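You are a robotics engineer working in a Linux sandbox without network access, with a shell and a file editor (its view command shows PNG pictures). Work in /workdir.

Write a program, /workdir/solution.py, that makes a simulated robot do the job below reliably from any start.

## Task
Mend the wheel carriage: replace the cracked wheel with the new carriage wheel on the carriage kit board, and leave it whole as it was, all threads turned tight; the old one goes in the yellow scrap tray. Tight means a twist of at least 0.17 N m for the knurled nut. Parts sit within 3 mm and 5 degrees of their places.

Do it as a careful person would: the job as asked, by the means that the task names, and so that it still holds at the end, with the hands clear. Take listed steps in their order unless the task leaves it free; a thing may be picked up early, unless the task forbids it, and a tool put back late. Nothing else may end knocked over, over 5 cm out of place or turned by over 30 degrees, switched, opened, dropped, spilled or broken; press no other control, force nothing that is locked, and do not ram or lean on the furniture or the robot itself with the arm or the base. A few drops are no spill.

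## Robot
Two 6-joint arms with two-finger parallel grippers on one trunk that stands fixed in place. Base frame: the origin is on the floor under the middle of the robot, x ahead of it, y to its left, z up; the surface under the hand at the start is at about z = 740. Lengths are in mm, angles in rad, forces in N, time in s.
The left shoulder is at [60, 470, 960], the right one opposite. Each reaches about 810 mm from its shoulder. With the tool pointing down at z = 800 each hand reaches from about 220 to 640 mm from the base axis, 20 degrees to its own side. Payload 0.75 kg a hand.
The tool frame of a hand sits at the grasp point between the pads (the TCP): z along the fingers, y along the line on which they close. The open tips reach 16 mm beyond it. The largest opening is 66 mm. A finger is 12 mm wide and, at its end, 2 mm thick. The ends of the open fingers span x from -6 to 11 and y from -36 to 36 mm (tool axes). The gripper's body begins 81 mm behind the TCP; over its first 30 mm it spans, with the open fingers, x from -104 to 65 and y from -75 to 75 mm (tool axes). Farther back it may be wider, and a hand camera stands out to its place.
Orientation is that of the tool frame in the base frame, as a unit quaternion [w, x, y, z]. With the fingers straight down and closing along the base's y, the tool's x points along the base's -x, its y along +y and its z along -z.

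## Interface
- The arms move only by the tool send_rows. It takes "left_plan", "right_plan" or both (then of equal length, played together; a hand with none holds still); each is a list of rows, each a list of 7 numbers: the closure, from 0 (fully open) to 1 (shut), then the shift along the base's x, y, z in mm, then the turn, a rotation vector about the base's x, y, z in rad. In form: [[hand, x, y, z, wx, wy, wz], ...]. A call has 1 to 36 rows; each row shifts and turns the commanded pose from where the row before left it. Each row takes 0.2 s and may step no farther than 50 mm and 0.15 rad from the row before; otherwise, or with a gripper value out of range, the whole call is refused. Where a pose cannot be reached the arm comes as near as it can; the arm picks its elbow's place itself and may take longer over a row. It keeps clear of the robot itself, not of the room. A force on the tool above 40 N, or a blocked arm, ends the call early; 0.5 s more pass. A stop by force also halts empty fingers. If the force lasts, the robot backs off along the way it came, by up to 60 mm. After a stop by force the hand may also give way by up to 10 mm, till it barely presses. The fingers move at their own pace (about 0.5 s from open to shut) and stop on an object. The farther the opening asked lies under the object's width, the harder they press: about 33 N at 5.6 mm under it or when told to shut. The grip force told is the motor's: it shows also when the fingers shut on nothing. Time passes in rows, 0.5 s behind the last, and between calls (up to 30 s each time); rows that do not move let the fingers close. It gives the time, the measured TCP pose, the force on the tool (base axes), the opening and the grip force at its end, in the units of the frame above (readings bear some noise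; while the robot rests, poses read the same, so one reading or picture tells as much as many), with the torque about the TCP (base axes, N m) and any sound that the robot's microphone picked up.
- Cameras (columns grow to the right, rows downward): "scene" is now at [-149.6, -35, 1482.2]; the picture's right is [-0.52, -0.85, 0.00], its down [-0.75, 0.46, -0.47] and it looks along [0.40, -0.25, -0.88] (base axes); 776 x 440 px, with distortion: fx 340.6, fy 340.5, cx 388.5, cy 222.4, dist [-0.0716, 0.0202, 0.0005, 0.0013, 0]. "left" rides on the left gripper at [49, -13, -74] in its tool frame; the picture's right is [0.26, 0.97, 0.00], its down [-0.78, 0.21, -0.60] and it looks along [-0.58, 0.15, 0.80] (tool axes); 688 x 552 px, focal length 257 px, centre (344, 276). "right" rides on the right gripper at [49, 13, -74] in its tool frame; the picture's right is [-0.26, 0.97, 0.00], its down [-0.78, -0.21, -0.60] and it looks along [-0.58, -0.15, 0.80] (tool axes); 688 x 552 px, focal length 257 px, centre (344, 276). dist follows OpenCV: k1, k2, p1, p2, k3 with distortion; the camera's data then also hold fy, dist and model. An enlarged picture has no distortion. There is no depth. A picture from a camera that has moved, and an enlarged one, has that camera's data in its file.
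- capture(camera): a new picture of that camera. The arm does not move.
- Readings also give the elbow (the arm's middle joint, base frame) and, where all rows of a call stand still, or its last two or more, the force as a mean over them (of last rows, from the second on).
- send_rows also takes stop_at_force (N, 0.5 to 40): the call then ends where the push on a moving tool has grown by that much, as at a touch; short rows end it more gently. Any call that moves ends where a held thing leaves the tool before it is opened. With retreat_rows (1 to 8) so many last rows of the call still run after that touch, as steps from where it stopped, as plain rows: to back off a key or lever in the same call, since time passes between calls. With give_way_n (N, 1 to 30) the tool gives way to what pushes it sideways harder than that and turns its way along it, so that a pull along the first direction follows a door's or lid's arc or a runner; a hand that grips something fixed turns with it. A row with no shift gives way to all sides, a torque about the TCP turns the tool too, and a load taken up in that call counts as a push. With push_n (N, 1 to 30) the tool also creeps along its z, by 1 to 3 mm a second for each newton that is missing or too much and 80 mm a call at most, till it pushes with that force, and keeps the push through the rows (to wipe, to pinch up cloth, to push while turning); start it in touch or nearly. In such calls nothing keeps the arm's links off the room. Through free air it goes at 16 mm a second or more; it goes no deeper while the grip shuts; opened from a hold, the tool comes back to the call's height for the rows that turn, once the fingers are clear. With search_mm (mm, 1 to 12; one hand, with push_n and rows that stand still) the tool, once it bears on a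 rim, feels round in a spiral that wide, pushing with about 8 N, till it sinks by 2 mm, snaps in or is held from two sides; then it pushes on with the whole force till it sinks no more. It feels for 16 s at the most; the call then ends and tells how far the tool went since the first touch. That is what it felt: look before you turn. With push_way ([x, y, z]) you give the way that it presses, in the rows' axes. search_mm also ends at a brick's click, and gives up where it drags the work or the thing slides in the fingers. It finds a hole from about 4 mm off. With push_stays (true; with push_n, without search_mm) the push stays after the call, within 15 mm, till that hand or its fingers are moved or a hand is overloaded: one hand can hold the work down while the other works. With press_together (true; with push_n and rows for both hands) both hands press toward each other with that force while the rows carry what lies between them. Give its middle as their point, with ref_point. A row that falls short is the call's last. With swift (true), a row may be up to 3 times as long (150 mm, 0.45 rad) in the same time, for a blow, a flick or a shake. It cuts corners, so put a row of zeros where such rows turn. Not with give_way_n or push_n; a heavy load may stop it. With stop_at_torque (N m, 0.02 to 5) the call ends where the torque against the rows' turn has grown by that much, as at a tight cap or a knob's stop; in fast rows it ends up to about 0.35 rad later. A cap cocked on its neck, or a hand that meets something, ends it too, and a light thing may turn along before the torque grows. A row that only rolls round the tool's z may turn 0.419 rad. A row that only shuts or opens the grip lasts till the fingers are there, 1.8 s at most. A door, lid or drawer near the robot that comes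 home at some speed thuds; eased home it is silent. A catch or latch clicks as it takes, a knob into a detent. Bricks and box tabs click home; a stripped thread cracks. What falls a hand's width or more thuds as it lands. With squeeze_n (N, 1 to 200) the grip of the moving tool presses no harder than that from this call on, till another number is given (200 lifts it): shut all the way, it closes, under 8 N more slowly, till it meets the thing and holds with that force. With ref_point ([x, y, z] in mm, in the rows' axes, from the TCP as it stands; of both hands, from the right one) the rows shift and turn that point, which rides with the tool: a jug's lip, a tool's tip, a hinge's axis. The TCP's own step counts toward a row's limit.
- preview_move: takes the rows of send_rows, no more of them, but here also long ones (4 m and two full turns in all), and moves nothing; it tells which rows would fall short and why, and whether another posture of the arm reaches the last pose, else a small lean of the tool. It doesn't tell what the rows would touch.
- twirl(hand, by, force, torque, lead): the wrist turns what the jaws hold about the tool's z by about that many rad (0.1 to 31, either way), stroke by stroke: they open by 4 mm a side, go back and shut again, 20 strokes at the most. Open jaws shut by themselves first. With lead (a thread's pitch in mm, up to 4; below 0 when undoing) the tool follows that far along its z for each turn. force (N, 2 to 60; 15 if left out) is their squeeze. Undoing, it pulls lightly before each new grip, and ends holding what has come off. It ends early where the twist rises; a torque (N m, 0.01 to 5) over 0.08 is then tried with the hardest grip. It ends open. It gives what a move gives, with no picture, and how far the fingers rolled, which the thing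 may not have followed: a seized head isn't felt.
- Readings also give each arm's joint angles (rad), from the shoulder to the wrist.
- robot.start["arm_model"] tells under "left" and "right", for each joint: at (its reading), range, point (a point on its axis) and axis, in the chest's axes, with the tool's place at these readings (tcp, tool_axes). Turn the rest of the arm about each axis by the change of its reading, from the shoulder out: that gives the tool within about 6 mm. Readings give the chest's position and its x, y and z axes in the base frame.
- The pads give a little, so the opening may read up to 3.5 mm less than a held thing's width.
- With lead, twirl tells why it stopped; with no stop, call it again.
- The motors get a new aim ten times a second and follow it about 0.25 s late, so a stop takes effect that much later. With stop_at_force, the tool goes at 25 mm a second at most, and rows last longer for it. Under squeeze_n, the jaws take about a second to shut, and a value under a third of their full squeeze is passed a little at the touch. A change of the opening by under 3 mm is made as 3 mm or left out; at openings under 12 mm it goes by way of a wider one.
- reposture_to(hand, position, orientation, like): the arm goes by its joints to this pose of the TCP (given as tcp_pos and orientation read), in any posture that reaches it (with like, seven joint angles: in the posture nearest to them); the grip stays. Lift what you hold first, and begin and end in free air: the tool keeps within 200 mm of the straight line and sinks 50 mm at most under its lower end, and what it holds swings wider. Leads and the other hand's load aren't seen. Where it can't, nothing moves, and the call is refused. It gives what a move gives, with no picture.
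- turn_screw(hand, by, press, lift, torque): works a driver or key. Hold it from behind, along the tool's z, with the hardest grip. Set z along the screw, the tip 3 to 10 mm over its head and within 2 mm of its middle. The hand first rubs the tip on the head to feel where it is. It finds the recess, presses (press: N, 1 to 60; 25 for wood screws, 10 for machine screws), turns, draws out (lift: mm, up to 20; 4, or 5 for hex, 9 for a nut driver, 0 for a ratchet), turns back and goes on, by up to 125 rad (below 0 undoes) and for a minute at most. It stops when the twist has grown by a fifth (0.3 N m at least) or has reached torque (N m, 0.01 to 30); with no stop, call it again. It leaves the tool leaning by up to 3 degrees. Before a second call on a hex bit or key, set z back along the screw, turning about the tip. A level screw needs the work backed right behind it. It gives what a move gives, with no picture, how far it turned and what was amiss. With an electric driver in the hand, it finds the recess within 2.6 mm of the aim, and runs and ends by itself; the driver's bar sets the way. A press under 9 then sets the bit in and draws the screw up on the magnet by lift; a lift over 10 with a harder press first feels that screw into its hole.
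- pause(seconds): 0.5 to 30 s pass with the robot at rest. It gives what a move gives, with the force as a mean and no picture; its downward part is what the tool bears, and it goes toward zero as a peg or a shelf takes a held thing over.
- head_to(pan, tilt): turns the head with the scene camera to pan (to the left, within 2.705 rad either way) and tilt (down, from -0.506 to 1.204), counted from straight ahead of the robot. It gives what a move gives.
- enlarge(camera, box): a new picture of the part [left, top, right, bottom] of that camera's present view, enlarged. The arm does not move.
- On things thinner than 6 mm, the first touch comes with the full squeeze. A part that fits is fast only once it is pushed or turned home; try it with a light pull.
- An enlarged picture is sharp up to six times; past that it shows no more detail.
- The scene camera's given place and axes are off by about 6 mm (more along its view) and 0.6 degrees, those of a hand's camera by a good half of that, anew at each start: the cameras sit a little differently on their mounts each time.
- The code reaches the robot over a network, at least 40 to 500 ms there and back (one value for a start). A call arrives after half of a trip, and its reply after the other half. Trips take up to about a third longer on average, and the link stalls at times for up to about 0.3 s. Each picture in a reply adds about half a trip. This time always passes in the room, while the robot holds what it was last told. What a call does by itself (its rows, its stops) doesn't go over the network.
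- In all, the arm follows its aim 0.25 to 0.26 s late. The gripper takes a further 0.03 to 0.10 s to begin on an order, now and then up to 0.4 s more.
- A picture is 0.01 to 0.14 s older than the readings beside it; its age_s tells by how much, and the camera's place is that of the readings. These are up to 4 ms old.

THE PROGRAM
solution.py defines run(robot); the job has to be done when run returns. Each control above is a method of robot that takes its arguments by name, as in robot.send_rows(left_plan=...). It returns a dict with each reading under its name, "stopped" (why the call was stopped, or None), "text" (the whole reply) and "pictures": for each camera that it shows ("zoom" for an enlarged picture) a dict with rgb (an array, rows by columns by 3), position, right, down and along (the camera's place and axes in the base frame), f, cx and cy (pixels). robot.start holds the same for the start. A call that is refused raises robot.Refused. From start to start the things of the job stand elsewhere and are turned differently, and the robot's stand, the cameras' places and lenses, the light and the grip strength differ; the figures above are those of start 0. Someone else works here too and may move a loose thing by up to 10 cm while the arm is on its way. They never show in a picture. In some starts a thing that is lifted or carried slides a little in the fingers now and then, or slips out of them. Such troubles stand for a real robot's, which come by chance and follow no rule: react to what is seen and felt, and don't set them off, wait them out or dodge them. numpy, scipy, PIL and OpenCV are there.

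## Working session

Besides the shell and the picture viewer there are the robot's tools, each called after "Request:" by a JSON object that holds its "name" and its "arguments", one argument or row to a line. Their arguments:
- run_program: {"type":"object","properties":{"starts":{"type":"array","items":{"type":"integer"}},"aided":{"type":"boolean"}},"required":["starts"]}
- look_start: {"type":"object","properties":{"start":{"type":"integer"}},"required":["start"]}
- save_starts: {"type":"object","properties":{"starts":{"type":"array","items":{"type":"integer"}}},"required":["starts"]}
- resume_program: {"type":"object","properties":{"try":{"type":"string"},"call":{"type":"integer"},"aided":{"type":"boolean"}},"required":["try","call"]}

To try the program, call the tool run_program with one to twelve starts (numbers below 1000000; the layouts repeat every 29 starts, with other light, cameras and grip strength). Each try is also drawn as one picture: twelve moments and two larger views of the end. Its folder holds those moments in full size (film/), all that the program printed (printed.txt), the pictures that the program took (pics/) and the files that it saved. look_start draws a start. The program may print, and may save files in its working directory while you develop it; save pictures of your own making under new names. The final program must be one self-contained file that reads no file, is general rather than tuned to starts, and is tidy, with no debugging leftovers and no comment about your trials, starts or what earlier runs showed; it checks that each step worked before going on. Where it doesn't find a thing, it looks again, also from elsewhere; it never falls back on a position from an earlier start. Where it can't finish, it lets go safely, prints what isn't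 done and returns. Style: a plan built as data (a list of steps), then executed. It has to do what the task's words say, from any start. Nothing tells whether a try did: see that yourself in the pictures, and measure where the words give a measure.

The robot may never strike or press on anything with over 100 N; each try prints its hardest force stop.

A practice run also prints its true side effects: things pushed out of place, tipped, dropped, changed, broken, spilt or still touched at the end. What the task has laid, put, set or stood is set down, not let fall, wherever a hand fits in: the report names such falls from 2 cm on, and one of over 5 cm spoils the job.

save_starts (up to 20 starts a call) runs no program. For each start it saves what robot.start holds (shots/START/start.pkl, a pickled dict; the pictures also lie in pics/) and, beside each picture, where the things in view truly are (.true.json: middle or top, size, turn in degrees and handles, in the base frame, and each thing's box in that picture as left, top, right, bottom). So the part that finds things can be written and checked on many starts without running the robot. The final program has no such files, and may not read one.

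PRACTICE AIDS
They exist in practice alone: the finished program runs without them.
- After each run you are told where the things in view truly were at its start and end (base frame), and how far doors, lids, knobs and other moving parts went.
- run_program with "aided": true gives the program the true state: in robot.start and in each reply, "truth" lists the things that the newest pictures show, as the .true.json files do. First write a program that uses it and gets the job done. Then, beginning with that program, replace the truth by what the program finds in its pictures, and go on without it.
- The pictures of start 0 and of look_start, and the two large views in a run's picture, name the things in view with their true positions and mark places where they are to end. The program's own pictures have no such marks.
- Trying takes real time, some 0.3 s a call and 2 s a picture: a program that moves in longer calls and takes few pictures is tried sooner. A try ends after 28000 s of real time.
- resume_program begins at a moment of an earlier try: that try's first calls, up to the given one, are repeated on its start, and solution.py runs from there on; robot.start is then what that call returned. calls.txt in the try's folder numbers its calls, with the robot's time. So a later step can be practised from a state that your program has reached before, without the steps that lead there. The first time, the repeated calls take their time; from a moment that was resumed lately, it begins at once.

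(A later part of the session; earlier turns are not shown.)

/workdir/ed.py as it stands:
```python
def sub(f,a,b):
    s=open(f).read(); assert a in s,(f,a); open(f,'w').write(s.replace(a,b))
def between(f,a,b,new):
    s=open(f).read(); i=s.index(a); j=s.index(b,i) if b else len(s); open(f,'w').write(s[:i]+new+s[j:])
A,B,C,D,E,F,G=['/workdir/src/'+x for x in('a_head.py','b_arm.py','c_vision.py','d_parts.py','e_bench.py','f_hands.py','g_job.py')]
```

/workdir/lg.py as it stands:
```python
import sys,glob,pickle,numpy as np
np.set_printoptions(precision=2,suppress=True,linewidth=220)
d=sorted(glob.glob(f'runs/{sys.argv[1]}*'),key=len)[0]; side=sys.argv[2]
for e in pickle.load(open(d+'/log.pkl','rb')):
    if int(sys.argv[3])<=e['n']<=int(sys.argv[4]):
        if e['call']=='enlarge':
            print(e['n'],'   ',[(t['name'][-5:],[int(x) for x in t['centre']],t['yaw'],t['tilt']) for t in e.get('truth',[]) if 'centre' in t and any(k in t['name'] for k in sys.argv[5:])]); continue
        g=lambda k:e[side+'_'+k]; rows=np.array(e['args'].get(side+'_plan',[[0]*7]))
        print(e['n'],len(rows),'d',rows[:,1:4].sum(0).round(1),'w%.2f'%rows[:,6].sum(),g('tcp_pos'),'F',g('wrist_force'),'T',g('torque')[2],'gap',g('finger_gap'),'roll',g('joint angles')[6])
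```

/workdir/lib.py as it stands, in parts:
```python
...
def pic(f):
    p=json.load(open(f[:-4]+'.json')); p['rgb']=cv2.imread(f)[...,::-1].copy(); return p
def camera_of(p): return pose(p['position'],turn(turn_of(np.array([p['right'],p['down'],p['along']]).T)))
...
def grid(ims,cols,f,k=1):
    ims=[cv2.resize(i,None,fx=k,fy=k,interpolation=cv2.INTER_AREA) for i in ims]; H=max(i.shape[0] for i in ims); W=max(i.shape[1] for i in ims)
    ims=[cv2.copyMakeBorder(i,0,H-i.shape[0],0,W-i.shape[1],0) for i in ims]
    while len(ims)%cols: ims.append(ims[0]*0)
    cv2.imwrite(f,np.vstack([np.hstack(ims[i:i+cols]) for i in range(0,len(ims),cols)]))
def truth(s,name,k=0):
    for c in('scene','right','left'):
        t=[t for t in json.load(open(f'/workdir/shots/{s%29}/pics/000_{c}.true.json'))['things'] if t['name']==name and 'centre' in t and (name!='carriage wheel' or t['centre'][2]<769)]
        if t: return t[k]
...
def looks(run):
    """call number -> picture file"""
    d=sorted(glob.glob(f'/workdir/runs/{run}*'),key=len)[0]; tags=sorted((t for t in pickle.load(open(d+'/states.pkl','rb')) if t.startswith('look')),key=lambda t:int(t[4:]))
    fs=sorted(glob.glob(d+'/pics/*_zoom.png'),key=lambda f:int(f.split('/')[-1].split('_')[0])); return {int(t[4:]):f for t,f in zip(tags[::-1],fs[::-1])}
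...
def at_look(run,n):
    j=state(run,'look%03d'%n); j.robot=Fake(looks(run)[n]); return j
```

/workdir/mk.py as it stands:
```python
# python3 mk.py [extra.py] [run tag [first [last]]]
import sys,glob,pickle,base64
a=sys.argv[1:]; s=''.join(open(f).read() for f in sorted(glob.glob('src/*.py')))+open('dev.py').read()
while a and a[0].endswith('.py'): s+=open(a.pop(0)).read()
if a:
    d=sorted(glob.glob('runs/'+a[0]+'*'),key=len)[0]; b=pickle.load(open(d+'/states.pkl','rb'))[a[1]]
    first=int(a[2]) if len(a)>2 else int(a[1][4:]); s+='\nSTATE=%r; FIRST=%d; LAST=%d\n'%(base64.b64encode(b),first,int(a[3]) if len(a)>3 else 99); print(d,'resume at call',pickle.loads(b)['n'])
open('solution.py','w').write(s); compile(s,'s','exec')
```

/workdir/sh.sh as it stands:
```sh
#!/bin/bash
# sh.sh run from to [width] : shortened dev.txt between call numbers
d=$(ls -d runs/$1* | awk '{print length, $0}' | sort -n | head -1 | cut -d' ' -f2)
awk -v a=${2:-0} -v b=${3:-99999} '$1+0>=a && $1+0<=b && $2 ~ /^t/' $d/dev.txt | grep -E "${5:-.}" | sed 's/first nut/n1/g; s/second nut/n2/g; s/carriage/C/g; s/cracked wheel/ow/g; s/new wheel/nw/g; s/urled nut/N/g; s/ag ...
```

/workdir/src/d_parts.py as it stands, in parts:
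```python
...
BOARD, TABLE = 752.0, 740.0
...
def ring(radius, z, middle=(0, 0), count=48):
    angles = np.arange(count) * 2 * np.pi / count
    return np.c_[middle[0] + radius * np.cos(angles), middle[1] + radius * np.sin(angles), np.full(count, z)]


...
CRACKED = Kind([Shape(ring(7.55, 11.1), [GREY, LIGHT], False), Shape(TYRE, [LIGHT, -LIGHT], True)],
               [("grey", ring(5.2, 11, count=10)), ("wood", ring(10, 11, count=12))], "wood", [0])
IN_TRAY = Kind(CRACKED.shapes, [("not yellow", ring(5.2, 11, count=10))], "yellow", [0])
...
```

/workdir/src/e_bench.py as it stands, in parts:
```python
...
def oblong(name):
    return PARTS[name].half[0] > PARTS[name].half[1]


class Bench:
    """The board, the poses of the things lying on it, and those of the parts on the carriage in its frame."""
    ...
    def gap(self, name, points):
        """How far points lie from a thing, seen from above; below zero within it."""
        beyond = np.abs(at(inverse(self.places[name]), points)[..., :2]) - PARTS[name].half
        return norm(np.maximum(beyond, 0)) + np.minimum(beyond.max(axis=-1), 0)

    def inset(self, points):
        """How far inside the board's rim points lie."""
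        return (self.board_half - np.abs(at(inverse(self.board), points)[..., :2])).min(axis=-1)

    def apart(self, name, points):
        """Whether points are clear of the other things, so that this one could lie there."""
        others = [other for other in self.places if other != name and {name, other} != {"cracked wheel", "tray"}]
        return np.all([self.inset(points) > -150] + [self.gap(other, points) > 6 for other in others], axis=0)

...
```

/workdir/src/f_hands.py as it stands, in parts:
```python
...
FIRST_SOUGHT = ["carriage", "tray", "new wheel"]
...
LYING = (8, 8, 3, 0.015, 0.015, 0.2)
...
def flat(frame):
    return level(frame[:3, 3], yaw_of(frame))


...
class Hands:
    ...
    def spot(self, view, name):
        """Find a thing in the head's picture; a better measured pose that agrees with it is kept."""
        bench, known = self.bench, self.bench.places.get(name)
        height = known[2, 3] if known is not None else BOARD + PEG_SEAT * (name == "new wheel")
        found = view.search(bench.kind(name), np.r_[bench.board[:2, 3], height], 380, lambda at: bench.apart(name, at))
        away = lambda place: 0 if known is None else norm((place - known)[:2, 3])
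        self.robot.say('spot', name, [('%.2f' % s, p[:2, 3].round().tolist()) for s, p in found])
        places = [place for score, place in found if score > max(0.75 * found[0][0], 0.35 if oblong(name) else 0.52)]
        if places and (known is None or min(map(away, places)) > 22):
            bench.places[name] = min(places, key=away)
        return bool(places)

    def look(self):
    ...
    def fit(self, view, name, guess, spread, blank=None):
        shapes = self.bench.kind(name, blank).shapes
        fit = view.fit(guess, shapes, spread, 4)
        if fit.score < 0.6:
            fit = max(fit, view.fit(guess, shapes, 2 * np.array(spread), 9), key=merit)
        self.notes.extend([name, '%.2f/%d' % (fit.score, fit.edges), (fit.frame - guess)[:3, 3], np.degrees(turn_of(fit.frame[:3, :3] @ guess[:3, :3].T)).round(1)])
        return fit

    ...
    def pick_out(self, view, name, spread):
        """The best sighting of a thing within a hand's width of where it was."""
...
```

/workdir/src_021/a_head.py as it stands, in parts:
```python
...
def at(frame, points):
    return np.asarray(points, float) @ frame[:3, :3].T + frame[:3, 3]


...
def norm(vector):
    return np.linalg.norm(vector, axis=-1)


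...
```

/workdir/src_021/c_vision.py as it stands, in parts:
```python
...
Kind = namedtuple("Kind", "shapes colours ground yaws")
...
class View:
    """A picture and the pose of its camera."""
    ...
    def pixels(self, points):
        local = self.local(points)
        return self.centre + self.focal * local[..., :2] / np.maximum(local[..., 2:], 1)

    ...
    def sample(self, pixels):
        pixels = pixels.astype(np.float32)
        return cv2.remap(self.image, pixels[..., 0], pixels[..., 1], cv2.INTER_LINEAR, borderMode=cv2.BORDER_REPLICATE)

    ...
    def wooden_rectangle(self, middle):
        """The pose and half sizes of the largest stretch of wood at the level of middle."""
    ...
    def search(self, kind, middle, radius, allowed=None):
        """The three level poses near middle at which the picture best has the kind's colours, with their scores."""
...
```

Request:
{"name": "run_program", "arguments": {
  "starts": [1,16,17,13],
  "aided": true
}}

```text
start 1: the program ran to its end; ended at 17 s after 16 calls; force stops 0; side effects: none; picture: runs/024_start1/film.png
truly, at the start (base frame, mm): carriage plate middle [435.0, 79.0, 776.0], turned -114.0 degrees; carriage wheel middle [470.0, -133.0, 766.0], turned -86.0 degrees; carriage cover middle [435.0, 79.0, 789.0], turned -114.0 degrees; knurled nut middle [455.0, 123.0, 792.0], turned -114.0 degrees; knurled nut middle [416.0, 35.0, 792.0], turned -114.0 degrees; cracked wheel middle [418.0, 86.0, 772.0], turned -114.0 degrees; yellow scrap tray top [536.0, -224.0, 756.0], turned -86.0 degrees; carriage kit board middle [501.0, 10.0, 752.0], turned -86.0 degrees; scrap tray middle [536.0, -224.0, 765.0], turned -86.0 degrees
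truly, at the end (base frame, mm): carriage plate middle [435.0, 79.0, 776.0], turned -114.0 degrees; carriage wheel middle [470.0, -133.0, 766.0], turned -86.0 degrees; carriage cover middle [435.0, 79.0, 789.0], turned -114.0 degrees; knurled nut middle [455.0, 123.0, 792.0], turned -114.0 degrees; knurled nut middle [416.0, 35.0, 792.0], turned -114.0 degrees; cracked wheel middle [418.0, 86.0, 772.0], turned -114.0 degrees; yellow scrap tray top [536.0, -224.0, 756.0], turned -86.0 degrees; scrap tray middle [536.0, -224.0, 765.0], turned -86.0 degrees; solder station middle [8.0, -740.0, 918.0], turned 90.0 degrees
8 TROUBLE survey the board the new wheel is not in sight
16 TROUBLE survey the board the new wheel is not in sight

start 16: the program ran to its end; ended at 17 s after 16 calls; force stops 0; side effects: none; picture: runs/024_start16/film.png
truly, at the start (base frame, mm): carriage plate middle [335.0, -125.0, 776.0], turned -80.0 degrees; carriage wheel middle [349.0, -102.0, 772.0], turned -80.0 degrees; carriage wheel middle [356.0, -141.0, 772.0], turned -80.0 degrees; carriage wheel middle [369.0, -252.0, 766.0], turned -89.0 degrees; carriage cover middle [335.0, -125.0, 789.0], turned -80.0 degrees; knurled nut middle [327.0, -78.0, 792.0], turned -80.0 degrees; knurled nut middle [343.0, -172.0, 792.0], turned -80.0 degrees; cracked wheel middle [316.0, -128.0, 772.0], turned -80.0 degrees; yellow scrap tray top [482.0, -238.0, 756.0], turned 64.0 degrees; carriage kit board middle [406.0, -111.0, 752.0], turned -89.0 degrees; scrap tray middle [482.0, -238.0, 765.0], turned 64.0 degrees; leaflet middle [701.0, 57.0, 873.0], turned -82.0 degrees; microfibre cloth middle [605.0, -609.0, 762.0], its own corners [[598.0, -582.0, 741.0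], [566.0, -686.0, 741.0], [697.0, -631.0, 741.0], [665.0, -501.0, 741.0]], 21% lying open
truly, at the end (base frame, mm): carriage plate middle [335.0, -125.0, 776.0], turned -80.0 degrees; carriage wheel middle [349.0, -102.0, 772.0], turned -80.0 degrees; carriage wheel middle [356.0, -141.0, 772.0], turned -80.0 degrees; carriage wheel middle [369.0, -252.0, 766.0], turned -89.0 degrees; carriage cover middle [335.0, -125.0, 789.0], turned -80.0 degrees; knurled nut middle [327.0, -78.0, 792.0], turned -80.0 degrees; knurled nut middle [343.0, -172.0, 792.0], turned -80.0 degrees; cracked wheel middle [316.0, -128.0, 772.0], turned -80.0 degrees; yellow scrap tray top [482.0, -238.0, 756.0], turned 64.0 degrees; scrap tray middle [482.0, -238.0, 765.0], turned 64.0 degrees; carriage kit board middle [406.0, -111.0, 752.0], turned -89.0 degrees
8 TROUBLE survey the board the new wheel is not in sight
16 TROUBLE survey the board the new wheel is not in sight

start 17: the program ran to its end; ended at 17 s after 16 calls; force stops 0; side effects: none; picture: runs/024_start17/film.png
truly, at the start (base frame, mm): carriage plate middle [407.0, -53.0, 776.0], turned -91.0 degrees; carriage wheel middle [443.0, -189.0, 766.0], turned -90.0 degrees; carriage cover middle [407.0, -53.0, 789.0], turned -91.0 degrees; knurled nut middle [408.0, -5.0, 792.0], turned -91.0 degrees; knurled nut middle [407.0, -101.0, 792.0], turned -91.0 degrees; cracked wheel middle [388.0, -53.0, 772.0], turned -91.0 degrees; yellow scrap tray top [576.0, -6.0, 756.0], turned -4.0 degrees; carriage kit board middle [484.0, -50.0, 752.0], turned -90.0 degrees; scrap tray middle [576.0, -6.0, 765.0], turned -4.0 degrees
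truly, at the end (base frame, mm): carriage plate middle [407.0, -53.0, 776.0], turned -91.0 degrees; carriage wheel middle [443.0, -189.0, 766.0], turned -90.0 degrees; carriage cover middle [407.0, -53.0, 789.0], turned -91.0 degrees; knurled nut middle [408.0, -5.0, 792.0], turned -91.0 degrees; knurled nut middle [407.0, -101.0, 792.0], turned -91.0 degrees; cracked wheel middle [388.0, -53.0, 772.0], turned -91.0 degrees; yellow scrap tray top [576.0, -6.0, 756.0], turned -4.0 degrees; solder station middle [8.0, -740.0, 918.0], turned 90.0 degrees
8 TROUBLE survey the board the new wheel is not in sight
16 TROUBLE survey the board the new wheel is not in sight

start 13: the program ran to its end; ended at 20 s after 16 calls; force stops 0; side effects: none; picture: runs/024_start13/film.png
truly, at the start (base frame, mm): carriage plate middle [473.0, 60.0, 776.0], turned -48.0 degrees; carriage wheel middle [473.0, 87.0, 772.0], turned -48.0 degrees; carriage wheel middle [500.0, 57.0, 772.0], turned -48.0 degrees; carriage wheel middle [383.0, -189.0, 766.0], turned -94.0 degrees; carriage cover middle [473.0, 60.0, 789.0], turned -48.0 degrees; knurled nut middle [441.0, 95.0, 792.0], turned -48.0 degrees; knurled nut middle [505.0, 24.0, 792.0], turned -48.0 degrees; cracked wheel middle [459.0, 47.0, 772.0], turned -48.0 degrees; yellow scrap tray top [327.0, -69.0, 756.0], turned 147.0 degrees; scrap tray middle [327.0, -69.0, 765.0], turned 147.0 degrees; carriage kit board middle [433.0, -52.0, 752.0], turned -94.0 degrees
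truly, at the end (base frame, mm): carriage plate middle [473.0, 60.0, 776.0], turned -48.0 degrees; carriage wheel middle [473.0, 87.0, 772.0], turned -48.0 degrees; carriage wheel middle [500.0, 57.0, 772.0], turned -48.0 degrees; carriage wheel middle [383.0, -189.0, 766.0], turned -94.0 degrees; carriage cover middle [473.0, 60.0, 789.0], turned -48.0 degrees; knurled nut middle [441.0, 95.0, 792.0], turned -48.0 degrees; knurled nut middle [505.0, 24.0, 792.0], turned -48.0 degrees; cracked wheel middle [459.0, 47.0, 772.0], turned -48.0 degrees; yellow scrap tray top [327.0, -69.0, 756.0], turned 147.0 degrees; scrap tray middle [327.0, -69.0, 765.0], turned 147.0 degrees
8 TROUBLE survey the board the new wheel is not in sight
16 TROUBLE survey the board the new wheel is not in sight
```

```bash
cd /workdir; grep -h spot runs/024_start*/dev.txt | grep -E '^[0-9] ' | awk '$1==4' | cut -c1-150; python3 - <<'E'
from ed import *
sub(E,"[self.inset(points) > -150]","[self.inset(points) > 8]")
sub(F,"0.35 if oblong(name) else 0.52)]","0.2)]")
E
cat > t4.py <<'E'
from lib import *
import sys
for d in sorted(glob.glob('runs/0*')):
    if int(d[5:8])<int(sys.argv[1]) or not glob.glob(d+'/pics/*_zoom.png'): continue
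    f=sorted(glob.glob(d+'/pics/*_zoom.png'),key=lambda f:int(f.split('/')[-1].split('_')[0]))[0]; p=pic(f)
    if p['position'][2]<1300: continue
    j=object.__new__(Job); j.bench=b=Bench(); out=[]
    class R: say=staticmethod(lambda *a: out.append(' '.join(x[0] for x in a[2][:2])))
    j.robot=R; v=View(p,camera_of(p)); b.board,b.board_half=v.wooden_rectangle(np.array([420,-40,BOARD]))
    ok=[j.spot(v,n) for n in FIRST_SOUGHT]; s=int(d.split('start')[1])
    print(d,ok,out,[norm(b.places[n][:2,3]-truth(s,t)['centre'][:2]).round() for n,t in zip(FIRST_SOUGHT,('carriage plate','scrap tray','carriage wheel')) if n in b.places],b.board_half)
E
python3 t4.py 12 | cut -c1-170 | sed 's/np.float64//g'
```

```text
4 t5 spot carriage [('0.83', [440.0, 83.0]), ('0.27', [743.0, -202.0]), ('0.25', [782.0, -61.0])]
4 t5 spot tray [('0.68', [518.0, -220.0]), ('0.38', [569.0, -229.0]), ('0.35', [533.0, -169.0])]
4 t5 spot new wheel [('0.40', [474.0, -128.0]), ('0.22', [407.0, 109.0]), ('0.16', [198.0, 364.0])]
4 t6 spot carriage [('0.84', [475.0, 69.0]), ('0.22', [691.0, -150.0]), ('0.16', [517.0, 24.0])]
4 t6 spot tray [('0.93', [325.0, -60.0]), ('0.42', [280.0, -36.0]), ('0.35', [292.0, -99.0])]
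4 t6 spot new wheel [('0.42', [385.0, -181.0]), ('0.15', [710.0, -45.0]), ('0.12', [160.0, -169.0])]
4 t5 spot carriage [('0.83', [325.0, -117.0]), ('0.20', [337.0, -177.0]), ('0.19', [673.0, 63.0])]
4 t5 spot tray [('0.76', [469.0, -225.0]), ('0.34', [424.0, -201.0]), ('0.32', [589.0, -480.0])]
4 t5 spot new wheel [('0.41', [359.0, -241.0]), ('0.23', [640.0, 23.0]), ('0.21', [652.0, 104.0])]
4 t5 spot carriage [('0.83', [399.0, -55.0]), ('0.28', [714.0, -172.0]), ('0.27', [744.0, -31.0])]
4 t5 spot tray [('0.91', [564.0, -4.0]), ('0.51', [513.0, -1.0]), ('0.32', [537.0, -49.0])]
4 t5 spot new wheel [('0.43', [435.0, -189.0]), ('0.22', [727.0, 11.0]), ('0.19', [700.0, -69.0])]
runs/014_start0 [True, True, True] ['0.86 0.20', '0.86 0.37', '0.41 0.17'] [(7.0), (6.0), (6.0)] [139.86 327.49]
runs/014_start1 [True, True, True] ['0.83 0.17', '0.68 0.38', '0.40 0.22'] [(7.0), (19.0), (7.0)] [142.5  330.32]
runs/014_start10 [True, True, True] ['0.74 0.17', '0.96 0.39', '0.36 0.21'] [(6.0), (8.0), (7.0)] [141.57 331.33]
runs/014_start12 [True, True, True] ['0.80 0.18', '0.91 0.37', '0.42 0.11'] [(12.0), (19.0), (12.0)] [324.23 137.16]
runs/014_start15 [True, True, True] ['0.80 0.18', '0.93 0.42', '0.33 0.13'] [(9.0), (15.0), (10.0)] [140.04 328.3 ]
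runs/014_start17 [True, True, True] ['0.82 0.18', '0.90 0.51', '0.44 0.11'] [(8.0), (12.0), (7.0)] [141. 327.]
runs/014_start19 [True, True, True] ['0.80 0.17', '0.69 0.38', '0.38 0.09'] [(14.0), (18.0), (16.0)] [143.12 329.89]
runs/014_start7 [True, True, True] ['0.81 0.18', '0.98 0.33', '0.39 0.16'] [(12.0), (11.0), (10.0)] [330.18 140.24]
runs/015_start26 [True, True, True] ['0.86 0.18', '0.84 0.39', '0.44 0.17'] [(13.0), (19.0), (15.0)] [140.11 331.44]
runs/016_start0 [True, True, True] ['0.87 0.20', '0.85 0.37', '0.41 0.16'] [(8.0), (7.0), (6.0)] [139.86 327.73]
runs/016_start13 [True, True, True] ['0.84 0.16', '0.93 0.34', '0.42 0.12'] [(9.0), (9.0), (8.0)] [331.59 142.15]
runs/016_start16 [True, True, True] ['0.83 0.19', '0.76 0.34', '0.41 0.10'] [(14.0), (19.0), (14.0)] [139.19 326.1 ]
runs/016_start19 [True, True, True] ['0.81 0.18', '0.70 0.38', '0.37 0.10'] [(13.0), (20.0), (15.0)] [142.96 329.96]
runs/020_start0 [True, True, True] ['0.87 0.20', '0.85 0.37', '0.41 0.16'] [(8.0), (7.0), (6.0)] [139.86 327.73]
runs/020_start1 [True, True, True] ['0.83 0.17', '0.68 0.38', '0.40 0.22'] [(6.0), (19.0), (7.0)] [142.6  330.29]
runs/020_start16 [True, True, True] ['0.83 0.19', '0.76 0.34', '0.41 0.10'] [(14.0), (19.0), (14.0)] [139.19 326.1 ]
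runs/020_start17 [True, True, True] ['0.81 0.17', '0.90 0.53', '0.42 0.11'] [(8.0), (9.0), (8.0)] [141. 327.]
runs/021_start0 [True, True, True] ['0.87 0.20', '0.85 0.37', '0.41 0.16'] [(8.0), (7.0), (6.0)] [139.86 327.73]
runs/021_start1 [True, True, True] ['0.83 0.17', '0.68 0.38', '0.40 0.22'] [(6.0), (19.0), (7.0)] [142.6  330.29]
runs/021_start16 [True, True, True] ['0.83 0.19', '0.76 0.34', '0.41 0.10'] [(14.0), (19.0), (14.0)] [139.19 326.1 ]
runs/021_start17 [True, True, True] ['0.81 0.17', '0.90 0.53', '0.42 0.11'] [(8.0), (9.0), (8.0)] [141. 327.]
runs/024_start1 [True, True, True] ['0.83 0.17', '0.68 0.38', '0.40 0.22'] [(6.0), (19.0), (7.0)] [142.6  330.29]
runs/024_start13 [True, True, True] ['0.84 0.16', '0.93 0.34', '0.42 0.12'] [(9.0), (9.0), (8.0)] [331.59 142.15]
runs/024_start16 [True, True, True] ['0.83 0.20', '0.76 0.34', '0.41 0.13'] [(13.0), (19.0), (15.0)] [139.13 326.1 ]
runs/024_start17 [True, True, True] ['0.83 0.17', '0.91 0.51', '0.43 0.10'] [(8.0), (12.0), (8.0)] [141. 327.]
```

```bash
cd /workdir; python3 - <<'E'
from ed import *
sub(F,"found[0][0], 0.2)]","found[0][0], 0.25)]")
E
python3 mk.py
```

```text
(no output)
```

Request:
{"name": "run_program", "arguments": {
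  "starts": [1,16,17,13],
  "aided": true
}}

```text
start 1: the program ran to its end; ended at 991 s after 590 calls; force stops 0; side effects: none; picture: runs/025_start1/film.png
truly, at the start (base frame, mm): carriage plate middle [435.0, 79.0, 776.0], turned -114.0 degrees; carriage wheel middle [470.0, -133.0, 766.0], turned -86.0 degrees; carriage cover middle [435.0, 79.0, 789.0], turned -114.0 degrees; knurled nut middle [455.0, 123.0, 792.0], turned -114.0 degrees; knurled nut middle [416.0, 35.0, 792.0], turned -114.0 degrees; cracked wheel middle [418.0, 86.0, 772.0], turned -114.0 degrees; yellow scrap tray top [536.0, -224.0, 756.0], turned -86.0 degrees; carriage kit board middle [501.0, 10.0, 752.0], turned -86.0 degrees; scrap tray middle [536.0, -224.0, 765.0], turned -86.0 degrees
truly, at the end (base frame, mm): carriage plate middle [431.0, 82.0, 776.0], turned -117.0 degrees; carriage wheel middle [414.0, 90.0, 772.0], turned -63.0 degrees; carriage cover middle [431.0, 82.0, 789.0], turned -117.0 degrees; knurled nut middle [453.0, 124.0, 792.0], turned -14.0 degrees; knurled nut middle [409.0, 39.0, 792.0], turned -30.0 degrees; cracked wheel middle [531.0, -222.0, 761.0], turned -152.0 degrees; yellow scrap tray top [534.0, -219.0, 756.0], turned -86.0 degrees; scrap tray middle [534.0, -219.0, 765.0], turned -86.0 degrees; solder station middle [8.0, -740.0, 918.0], turned 90.0 degrees

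start 16: the program ran to its end; ended at 993 s after 630 calls; force stops 0; side effects: none; picture: runs/025_start16/film.png
truly, at the start (base frame, mm): carriage plate middle [335.0, -125.0, 776.0], turned -80.0 degrees; carriage wheel middle [349.0, -102.0, 772.0], turned -80.0 degrees; carriage wheel middle [356.0, -141.0, 772.0], turned -80.0 degrees; carriage wheel middle [369.0, -252.0, 766.0], turned -89.0 degrees; carriage cover middle [335.0, -125.0, 789.0], turned -80.0 degrees; knurled nut middle [327.0, -78.0, 792.0], turned -80.0 degrees; knurled nut middle [343.0, -172.0, 792.0], turned -80.0 degrees; cracked wheel middle [316.0, -128.0, 772.0], turned -80.0 degrees; yellow scrap tray top [482.0, -238.0, 756.0], turned 64.0 degrees; carriage kit board middle [406.0, -111.0, 752.0], turned -89.0 degrees; scrap tray middle [482.0, -238.0, 765.0], turned 64.0 degrees; leaflet middle [701.0, 57.0, 873.0], turned -82.0 degrees; microfibre cloth middle [605.0, -609.0, 762.0], its own corners [[598.0, -582.0, 741.0], [566.0, -686.0, 741.0], [697.0, -631.0, 741.0], [665.0, -501.0, 741.0]], 21% lying open
truly, at the end (base frame, mm): carriage plate middle [327.0, -131.0, 776.0], turned -89.0 degrees; carriage wheel middle [344.0, -111.0, 772.0], turned -88.0 degrees; carriage wheel middle [345.0, -151.0, 772.0], turned -89.0 degrees; carriage wheel middle [308.0, -131.0, 772.0], turned -79.0 degrees; carriage cover middle [327.0, -131.0, 789.0], turned -89.0 degrees; knurled nut middle [326.0, -83.0, 792.0], turned 3.0 degrees; knurled nut middle [328.0, -179.0, 792.0], turned 0.0 degrees; cracked wheel middle [475.0, -243.0, 761.0], turned -104.0 degrees; yellow scrap tray top [481.0, -237.0, 756.0], turned 64.0 degrees; carriage kit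 board middle [406.0, -111.0, 752.0], turned -89.0 degrees; scrap tray middle [481.0, -237.0, 765.0], turned 64.0 degrees; leaflet middle [701.0, 57.0, 873.0], turned -82.0 degrees
294 TROUBLE put the first nut back the first nut is not where it should be
570 TROUBLE tighten the second nut the second nut bears only 0.09 N m
630 TROUBLE tighten the second nut the second nut bears only 0.38 N m

start 17: the program ran to its end; ended at 966 s after 603 calls; force stops 0; side effects: none; picture: runs/025_start17/film.png
truly, at the start (base frame, mm): carriage plate middle [407.0, -53.0, 776.0], turned -91.0 degrees; carriage wheel middle [443.0, -189.0, 766.0], turned -90.0 degrees; carriage cover middle [407.0, -53.0, 789.0], turned -91.0 degrees; knurled nut middle [408.0, -5.0, 792.0], turned -91.0 degrees; knurled nut middle [407.0, -101.0, 792.0], turned -91.0 degrees; cracked wheel middle [388.0, -53.0, 772.0], turned -91.0 degrees; yellow scrap tray top [576.0, -6.0, 756.0], turned -4.0 degrees; carriage kit board middle [484.0, -50.0, 752.0], turned -90.0 degrees; scrap tray middle [576.0, -6.0, 765.0], turned -4.0 degrees
truly, at the end (base frame, mm): carriage plate middle [406.0, -52.0, 776.0], turned -90.0 degrees; carriage wheel middle [424.0, -72.0, 772.0], turned -90.0 degrees; carriage wheel middle [387.0, -52.0, 772.0], turned -76.0 degrees; carriage cover middle [406.0, -52.0, 789.0], turned -90.0 degrees; knurled nut middle [406.0, -4.0, 792.0], turned -7.0 degrees; knurled nut middle [406.0, -100.0, 792.0], turned -34.0 degrees; cracked wheel middle [566.0, -4.0, 761.0], turned -92.0 degrees; yellow scrap tray top [572.0, -5.0, 756.0], turned -5.0 degrees; solder station heat knob middle [89.0, -788.0, 878.0], turned to 0.0 degrees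 (shut 0.0, open 270.0); solder station middle [8.0, -740.0, 918.0], turned 90.0 degrees
truly, parts that move: solder station heat knob turns from 0 (shut) to 270 (open) degrees: 0 at the start, 0 to 0 on the way, 0 at the end
186 TROUBLE take off the second nut the second nut is not where it should be

start 13: the program ran to its end; ended at 1160 s after 647 calls; force stops 0; side effects: none; picture: runs/025_start13/film.png
truly, at the start (base frame, mm): carriage plate middle [473.0, 60.0, 776.0], turned -48.0 degrees; carriage wheel middle [473.0, 87.0, 772.0], turned -48.0 degrees; carriage wheel middle [500.0, 57.0, 772.0], turned -48.0 degrees; carriage wheel middle [383.0, -189.0, 766.0], turned -94.0 degrees; carriage cover middle [473.0, 60.0, 789.0], turned -48.0 degrees; knurled nut middle [441.0, 95.0, 792.0], turned -48.0 degrees; knurled nut middle [505.0, 24.0, 792.0], turned -48.0 degrees; cracked wheel middle [459.0, 47.0, 772.0], turned -48.0 degrees; yellow scrap tray top [327.0, -69.0, 756.0], turned 147.0 degrees; scrap tray middle [327.0, -69.0, 765.0], turned 147.0 degrees; carriage kit board middle [433.0, -52.0, 752.0], turned -94.0 degrees
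truly, at the end (base frame, mm): carriage plate middle [472.0, 60.0, 776.0], turned -48.0 degrees; carriage wheel middle [472.0, 87.0, 772.0], turned -48.0 degrees; carriage wheel middle [498.0, 58.0, 772.0], turned -48.0 degrees; carriage wheel middle [458.0, 48.0, 772.0], turned -77.0 degrees; carriage cover middle [472.0, 60.0, 789.0], turned -48.0 degrees; knurled nut middle [440.0, 96.0, 792.0], turned 47.0 degrees; knurled nut middle [504.0, 25.0, 792.0], turned 51.0 degrees; cracked wheel middle [328.0, -60.0, 761.0], turned -75.0 degrees; yellow scrap tray top [332.0, -64.0, 756.0], turned 145.0 degrees; scrap tray middle [332.0, -64.0, 765.0], turned 145.0 degrees
475 TROUBLE tighten the first nut the first nut bears only 0.12 N m
```

```bash
cd /workdir
for s in 1 16 17 13; do echo == $s; grep -E "twists|TXT|TROUBLE|FAILED|in tray|dark|calibrate" runs/025_start$s/dev.txt | cut -c1-170; done
```

```text
== 1
8 t14 calibrate left carriage [ 2.04 -2.16 -2.89] [ 0.    0.   -1.36] 74.71880620031344 74.88469639070426 [434.55  79.99 753.36] -116.0007718653309 age plate[435, 79, 776
185 t351 dark [0.  0.7 0.7]
211 t396 calibrate right tray [ 1.15 -2.49  1.37] [0.   0.   2.28] 71.53048301248917 74.38660272378158 [ 538.34 -224.71  749.72] 92.29861882671784 age plate[430, 82, 776]
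239 t442 in tray 0.9997804760932922 [-2.35  7.89  0.09]
464 t785 twists [0.25 0.25]
582 t976 twists [0.29 0.25]
== 16
8 t12 calibrate right carriage [ 0.71  0.4  -2.46] [0.   0.   1.09] 70.62591592326434 70.58460554432673 [ 335.19 -123.46  750.91] -80.71152453710623 age plate[335, -125, 
191 t352 dark [0.   0.69 0.78]
215 t388 in tray 1.0 [-0.29  1.37  0.02]
294 t494 see FAILED first nut 0.00/0 [0. 0. 0.] [0. 0. 0.]
294 t494 TROUBLE the first nut is not where it should be
424 t696 twists [0.19 0.33 0.46]
570 t910 TROUBLE the second nut bears only 0.09 N m
630 t992 TROUBLE the second nut bears only 0.38 N m
== 17
8 t13 calibrate right carriage [-0.45 -2.04  4.27] [ 0.    0.   -1.74] 80.19600987580368 80.82705165466074 [407.1  -55.24 753.74] -90.30076674913408 age plate[407, -53, 7
186 t332 see FAILED second nut 0.00/0 [0. 0. 0.] [0. 0. 0.]
186 t332 TROUBLE the second nut is not where it should be
220 t390 dark [0.   0.64 0.81]
242 t423 in tray 0.618120014667511 [-33.75 -17.95   2.27]
425 t700 twists [0.29 0.34]
575 t922 twists [0.36 0.36]
== 13
8 t14 calibrate left carriage [ 0.52  1.68 -2.74] [0.   0.   0.37] 71.10731326663947 69.52113605816365 [471.96  54.63 751.63] -49.36250562212767 age plate[473, 60, 776] y
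213 t420 dark [0.   0.86 0.69]
236 t458 in tray 1.0 [1.58 0.99 0.18]
241 t469 calibrate right tray [-1.75 -0.85  1.09] [ 0.    0.   -2.07] 88.46044313703158 88.89997651470243 [329.79 -64.54 754.07] 145.26887626754058 age plate[407, 116, 77
475 t851 TROUBLE the first nut bears only 0.12 N m
503 t900 twists [0.31 0.31]
617 t1106 twists [0.26 0.23]
```

```bash
cd /workdir; grep -E "wrenched|age plate|step|TXT" runs/025_start16/dev.txt | awk '$1>=505 && $1<=630' | sed 's/urled nut/N/g; s/age plate/P/g; s/  */ /g' | cut -c1-130
```

```text
505 t831 wrenched -0.08 [2.4 3.2 9.8] [-0.12 0.07 0.08]
507 t833 wrenched 0.38 [-1.8 -0.1 9.3] [ 0.07 -0.11 0.11]
509 t836 wrenched 0.84 [ 1.9 2.2 10.9] [-0.01 -0.05 0.07]
511 t838 wrenched 1.30 [0.6 1.7 8.4] [-0.35 0.06 0.11]
513 t841 wrenched 1.76 [-0.2 -1.6 7.9] [-0.18 0.03 0.11]
515 t843 wrenched 2.22 [-0.6 -1.8 9.4] [-0.07 0.06 0.08]
517 t846 wrenched 2.68 [0. 0.2 8.5] [-0.15 0.03 0.19]
524 t857 P[326, -130, 776] y-86.0 t0 N[323, -82, 792] y6.0 t0 N[330, -178, 793] y-107.0 t0
524 t857 === step 12 tighten the second nut
527 t861 wrenched -2.42 [ 0.1 -1.6 10.6] [-0.11 -0.14 0.16]
532 t866 P[326, -130, 776] y-86.0 t0 N[323, -82, 792] y6.0 t0 N[329, -178, 793] y-133.0 t0
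535 t870 wrenched -2.38 [-0.3 0.2 12.3] [-0.04 0.05 0.08]
540 t876 P[326, -130, 776] y-86.0 t0 N[322, -82, 792] y6.0 t0 N[330, -178, 792] y-159.0 t0
543 t880 wrenched -2.37 [-1.3 -3.1 8.1] [ 0.24 -0.13 0.12]
547 t883 P[326, -131, 776] y-86.0 t0 N[322, -83, 792] y6.0 t0 N[330, -178, 792] y174.0 t0
550 t888 wrenched -2.38 [ 0.7 2.1 11.5] [-0.13 0.14 0.06]
554 t891 P[326, -131, 776] y-86.0 t0 N[322, -83, 792] y6.0 t0 N[330, -178, 792] y148.0 t0
557 t896 wrenched -2.37 [-0.6 0.6 10.6] [0.18 0.08 0.08]
562 t901 P[326, -131, 776] y-86.0 t0 N[322, -83, 792] y6.0 t0 N[330, -179, 792] y121.0 t0
565 t905 wrenched -2.37 [-0.8 -0.1 7.9] [ 0.09 -0.16 0.13]
570 t910 P[326, -131, 776] y-86.0 t0 N[322, -83, 792] y6.0 t0 N[330, -178, 792] y94.0 t0
586 t941 wrenched -2.41 [-1.1 -2. 11.2] [0.14 0.11 0.07]
591 t946 P[326, -131, 776] y-86.0 t0 N[322, -83, 792] y6.0 t0 N[329, -179, 792] y68.0 t0
594 t950 wrenched -2.37 [ 0.2 -3.3 9.8] [0.26 0.02 0.07]
599 t955 P[326, -131, 776] y-86.0 t0 N[322, -83, 792] y6.0 t0 N[329, -179, 792] y40.0 t0
602 t960 wrenched -2.38 [-3.8 -3.4 9.4] [0.11 0.01 0.26]
606 t963 P[325, -131, 776] y-86.0 t0 N[322, -83, 792] y6.0 t0 N[329, -179, 792] y14.0 t0
609 t968 wrenched -2.38 [ 0.4 -3.6 9.5] [-0.08 0.03 0.25]
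614 t973 P[326, -131, 776] y-86.0 t0 N[322, -83, 792] y6.0 t0 N[329, -179, 792] y5.0 t0
617 t977 wrenched -2.39 [ 2. -1.4 8.1] [-0.08 0.06 0.14]
622 t983 P[326, -131, 776] y-87.0 t0 N[323, -83, 792] y5.0 t0 N[329, -179, 792] y2.0 t0
625 t987 wrenched -2.41 [ 0.7 -0.2 7.2] [0.03 0.05 0.45]
630 t992 P[327, -131, 776] y-89.0 t0 N[326, -83, 792] y3.0 t0 N[328, -179, 792] y0.0 t0
```

```bash
cd /workdir; ./sh.sh 025_start16 280 294 170; ./sh.sh 025_start17 176 186 170;  ./sh.sh 025_start13 226 236 170; python3 lg.py 025_start13 left 229 236 tray | cut -c1-150; python3 - <<'E'
from lib import *
ims=[]
for r,n in [('025_start16',294),('025_start17',186),('025_start17',242),('025_start13',236)]:
    ims.append(cv2.imread(looks(r)[n]))
L=looks('025_start13'); k=sorted(L); ims+=[cv2.imread(L[x]) for x in k[k.index(236)-2:k.index(236)]]
grid(ims,3,'v/a.png',0.62)
E
```

```text
281 see cover 0.98/187 [-0.03 0.01 0.04] [-0.1 0. -0.]
281 miss [0.31 0.59 7.36] -0.23 above -4.4 tilt 0.1
285 lowered [0.21 0.29 26.94] [3.1 3.3 0.4]
286 see cover 0.97/184 [-0.07 -0.02 0.05] [-0. 0. 0.] C 0.95/60 [-0.17 0.72 0.1] [0. -0.3 0.3] local [0.96 0.42 26.88]
289 see C 0.99/290 [0.81 -0.65 -0.13] [-0.2 0.1 -0.1] local [0. 0. 27.]
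289 === step 9 put the n1 back
291 pick n1 1.00 [1. 1. 1.] 62 [420.85 -113.46 754.87] moved [0.9 0.38 0.62] yaw 69.1
294 see FAILED n1 0.00/0 [0. 0. 0.] [0. 0. 0.]
294 TROUBLE the n1 is not where it should be
176 see n2 0.76/54 [-0.48 -0.27 0.47] [0.1 -0.2 0.2]
183 put n2 [12.4 -0.23 13.31] [-0.9 -7.2 24.9]
186 see FAILED n2 0.00/0 [0. 0. 0.] [0. 0. 0.]
186 TROUBLE the n2 is not where it should be
227 pick tray 0.56 [0.43 0.43 0.76 0.76 0.76 0.76] 122 [324.61 -75.47 752.76] moved [0.04 -15.52 0.76] yaw 145.4
229 see ow 0.43/40 [1.28 -1.97 -2.38] [-2. -2. 0.7]
231 put ow [-0.49 -0.2 -0.68] [1.9 -5.7 2.]
236 pick tray 0.95 [0.92 0.92 0.91 0.91 0.92 0.92] 160 [325.72 -71.67 752.95] moved [1.12 3.8 0.18] yaw 143.6
236 in tray 1.0 [1.58 0.99 0.18]
236 === step 7 fit the nw
229     [(' tray', [327, -69, 765], 147.0, 0)]
230 5 d [ -0.9   1.4 -20.4] w-0.00 [319.9, -66.1, 781.6] F [0.3, -2.0, -0.3] T 0.04 gap 22.6 roll 0.063
231 7 d [-0.1  0.1 -8.9] w0.00 [319.9, -66.7, 773.5] F [1.9, -5.7, 2.0] T 0.03 gap 22.6 roll 0.063
232 1 d [0. 0. 0.] w0.00 [320.1, -67.0, 773.5] F [3.0, -7.3, -1.2] T 0.02 gap 35.4 roll 0.063
233 11 d [-0.2 -0.1 20.8] w-0.00 [318.8, -65.2, 789.6] F [-1.8, 2.4, -1.9] T 0.04 gap 35.4 roll 0.063
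234 5 d [-1.1  1.3  9. ] w-0.00 [319.1, -65.5, 798.6] F [4.4, -10.2, -1.6] T 0.02 gap 66.1 roll 0.063
235 8 d [-13.5  29.1  75.2] w-0.00 [306.6, -37.2, 877.3] F [-0.8, 2.7, -2.0] T 0.02 gap 66.1 roll 0.056
236     [(' tray', [332, -64, 765], 145.0, 0)]
```

View /workdir/v/a.png

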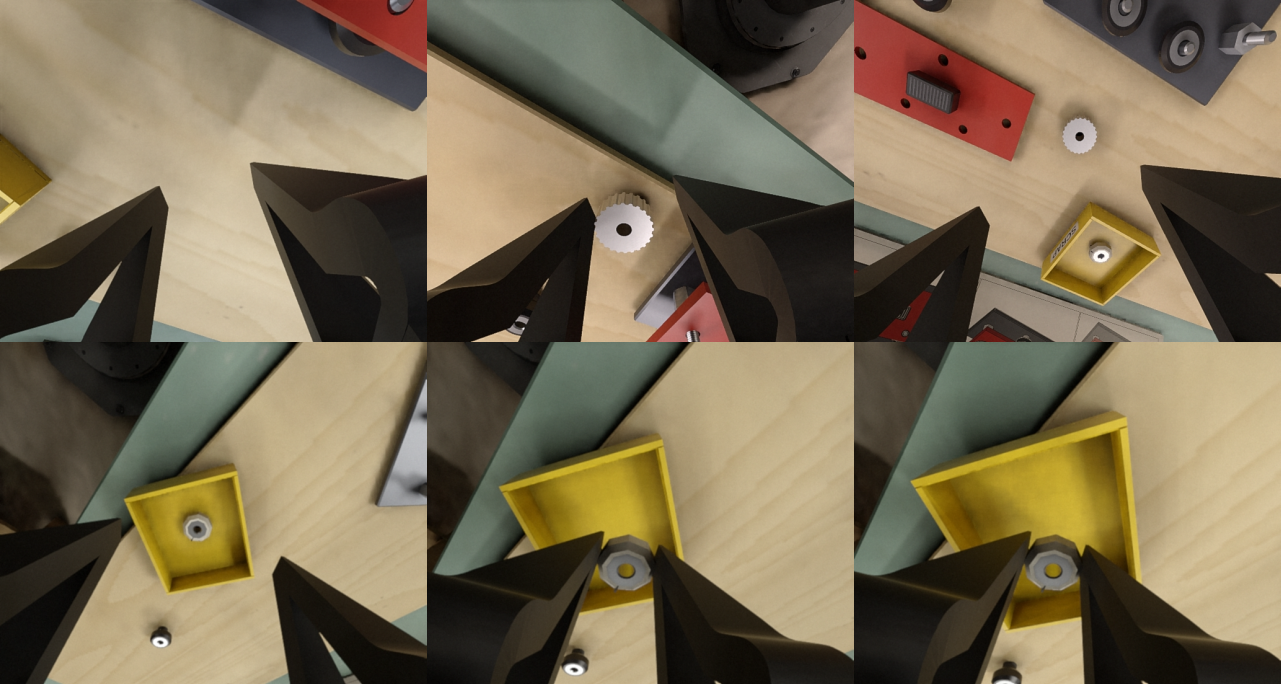

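```bash
cd /workdir; python3 lg.py 025_start16 right 290 300 nut | cut -c1-170; grep -E "spot" runs/025_start16/dev.txt | sed -n 4,8p | cut -c1-150; python3 lg.py 025_start17 right 173 186 nut plate| cut -c1-190
```

```text
290 14 d [94.4 20.9 53.3] w-0.96 [430.3, -102.9, 877.9] F [-0.6, -0.7, -0.5] T -0.01 gap 35.3 roll -0.038
291     [('d nut', [421, -115, 759], -140.0, 0), ('d nut', [298, -239, 759], -131.0, 0)]
292 8 d [ -8.5  -9.3 -83.2] w-0.00 [422.8, -113.5, 796.6] F [0.1, 0.1, -0.7] T 0.01 gap 35.3 roll -0.035
293 5 d [-1.5  0.1 -0.7] w0.00 [421.4, -114.5, 793.3] F [-0.6, 0.1, -1.1] T 0.0 gap 35.3 roll -0.031
294     [('d nut', [505, -151, 759], -133.0, 0), ('d nut', [298, -239, 759], -131.0, 0)]
295 1 d [0 0 0] w0.00 [421.3, -114.4, 793.4] F [-0.4, -0.6, -0.2] T 0.03 gap 35.3 roll -0.031
296 8 d [-1.  -1.7 81.5] w-0.00 [420.9, -115.1, 873.8] F [2.0, 1.4, -0.8] T 0.08 gap 35.3 roll -0.035
297 1 d [0 0 0] w0.00 [250.0, -399.0, 996.3] F [3.0, 2.0, 1.0] T 0.04 gap 35.3 roll 0.319
298 1 d [0 0 0] w0.00 [249.4, -399.4, 996.1] F [2.3, 2.2, 1.8] T -0.02 gap 35.3 roll 0.319
299     [('d nut', [505, -151, 759], -133.0, 0), ('d nut', [298, -239, 759], -131.0, 0)]
300 20 d [ 256.5  270.1 -109. ] w0.65 [505.7, -131.7, 876.6] F [1.8, 0.9, 0.4] T 0.06 gap 35.3 roll -0.035
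299 t501 spot carriage [('0.88', [324.0, -117.0]), ('0.21', [327.0, -177.0]), ('0.20', [312.0, -60.0])]
299 t501 spot tray [('0.76', [465.0, -225.0]), ('0.35', [426.0, -192.0]), ('0.30', [480.0, -177.0])]
299 t501 spot first nut [('0.99', [492.0, -141.0]), ('0.49', [519.0, -316.0]), ('0.43', [522.0, -397.0])]
299 t501 spot second nut [('0.99', [288.0, -228.0]), ('0.49', [521.0, -318.0]), ('0.43', [522.0, -399.0])]
575 t918 spot carriage [('0.82', [315.0, -123.0]), ('0.19', [321.0, -183.0]), ('0.20', [309.0, -63.0])]
173     [('plate', [387, -70, 776], -88.0, 0), ('d nut', [475, -79, 759], -143.0, 0), ('d nut', [390, -117, 813], 33.0, 0)]
174 36 d [-16.  -66.8   5. ] w-2.98 [373.6, -183.7, 830.6] F [3.9, 4.9, -2.4] T 0.05 gap 23.0 roll 0.04
175 1 d [-0.5  1.4 -4.2] w0.01 [373.3, -184.0, 830.6] F [1.4, 0.4, -1.0] T -0.02 gap 23.0 roll 0.04
176     [('plate', [387, -70, 776], -88.0, 0), ('d nut', [475, -79, 759], -143.0, 0), ('d nut', [374, -183, 817], -129.0, 0)]
177 7 d [  1.    0.4 -51.3] w-0.00 [381.9, -189.4, 785.4] F [0.9, -3.8, 10.1] T -0.03 gap 12.2 roll 0.035
178 5 d [-5.3  2.7 -3.8] w0.01 [382.2, -189.2, 785.6] F [0.4, -6.5, 10.4] T 0.09 gap 11.8 roll 0.031
179 5 d [-3.8  2.  -2.4] w0.01 [382.1, -188.9, 785.6] F [2.4, -7.3, 15.2] T 0.01 gap 11.8 roll 0.028
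180 5 d [-2.6  1.1 -1.9] w0.00 [382.0, -188.4, 785.6] F [4.8, -5.7, 16.9] T 0.03 gap 11.8 roll 0.03
181 5 d [-2.1  0.8 -1.6] w0.00 [381.9, -188.0, 785.7] F [1.5, -8.5, 16.3] T 0.08 gap 11.8 roll 0.031
182 5 d [-1.8  0.6 -1.5] w0.00 [381.6, -187.6, 785.5] F [1.5, -9.5, 18.1] T 0.04 gap 11.8 roll 0.033
183 8 d [ 6.9 -3.  -4.9] w-0.01 [384.9, -184.4, 785.2] F [-0.9, -7.2, 24.9] T 0.11 gap 12.0 roll 0.033
184 1 d [0. 0. 0.] w-0.00 [368.6, -178.0, 768.9] F [0.6, 0.5, 2.8] T 0.09 gap 35.0 roll 0.033
185 11 d [-13.5   8.9  13.4] w0.03 [354.2, -170.6, 779.1] F [-0.3, 0.3, 0.8] T -0.03 gap 35.0 roll 0.035
186     [('plate', [387, -70, 776], -88.0, 0), ('d nut', [475, -79, 759], -143.0, 0), ('d nut', [364, -169, 759], -154.0, 0)]
```

```bash
cd /workdir; cat > t5.py <<'E'
from lib import *
for r,n in [('025_start1',239),('025_start16',215),('025_start17',242),('025_start13',236)]:
    j=at_look(r,n); v=j.look(); j.robot.say=lambda *a:0; b=j.bench; b.places['tray']=flat(j.pick_out(v,'tray',LYING)); p=b.places['cracked wheel']
    for k in (IN_TRAY,Kind(CRACKED.shapes,[('grey',ring(5.2,11,count=10))],'yellow',[0])):
        print(r,[('%.2f'%s,(f-p)[:2,3].round()) for s,f in v.search(k,p[:3,3],55,lambda at:b.gap('tray',at)<-8)])
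    print(v.sample(v.pixels(at(p,ring(22,0,count=4)))[None]).round().tolist(), '%.2f'%v.fit(p,CRACKED.shapes,LYING,8).score)
E
python3 t5.py | cut -c1-200
```

```text
025_start1 [('1.00', array([-2.,  8.])), ('0.55', array([ 32., -20.])), ('0.43', array([28., 45.]))]
025_start1 [('1.00', array([-2.,  8.])), ('0.31', array([-2., -4.])), ('0.29', array([-12.,   4.]))]
[[[182.0, 144.0, 26.0], [169.0, 133.0, 23.0], [182.0, 145.0, 34.0], [154.0, 121.0, 33.0]]] 0.31
025_start16 [('1.00', array([0., 2.])), ('0.69', array([47., 24.])), ('0.36', array([-12.,   0.]))]
025_start16 [('1.00', array([0., 2.])), ('0.28', array([  0., -10.])), ('0.24', array([ 0., 14.]))]
[[[183.0, 144.0, 29.0], [190.0, 153.0, 36.0], [210.0, 171.0, 51.0], [194.0, 154.0, 35.0]]] 0.33
025_start17 [('0.62', array([-32., -18.])), ('0.53', array([-27.,  20.])), ('0.42', array([20., 15.]))]
025_start17 [('0.08', array([-4., 15.])), ('0.06', array([0., 2.])), ('0.01', array([ -4., -12.]))]
[[[200.0, 166.0, 98.0], [212.0, 177.0, 101.0], [210.0, 180.0, 118.0], [188.0, 157.0, 97.0]]] 0.59
025_start13 [('1.00', array([2., 2.])), ('0.43', array([50., -2.])), ('0.35', array([-2., 15.]))]
025_start13 [('1.00', array([2., 2.])), ('0.28', array([ 2., 14.])), ('0.25', array([12.,  6.]))]
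[[[181.0, 144.0, 37.0], [180.0, 145.0, 41.0], [176.0, 139.0, 29.0], [191.0, 151.0, 36.0]]] 0.28
```

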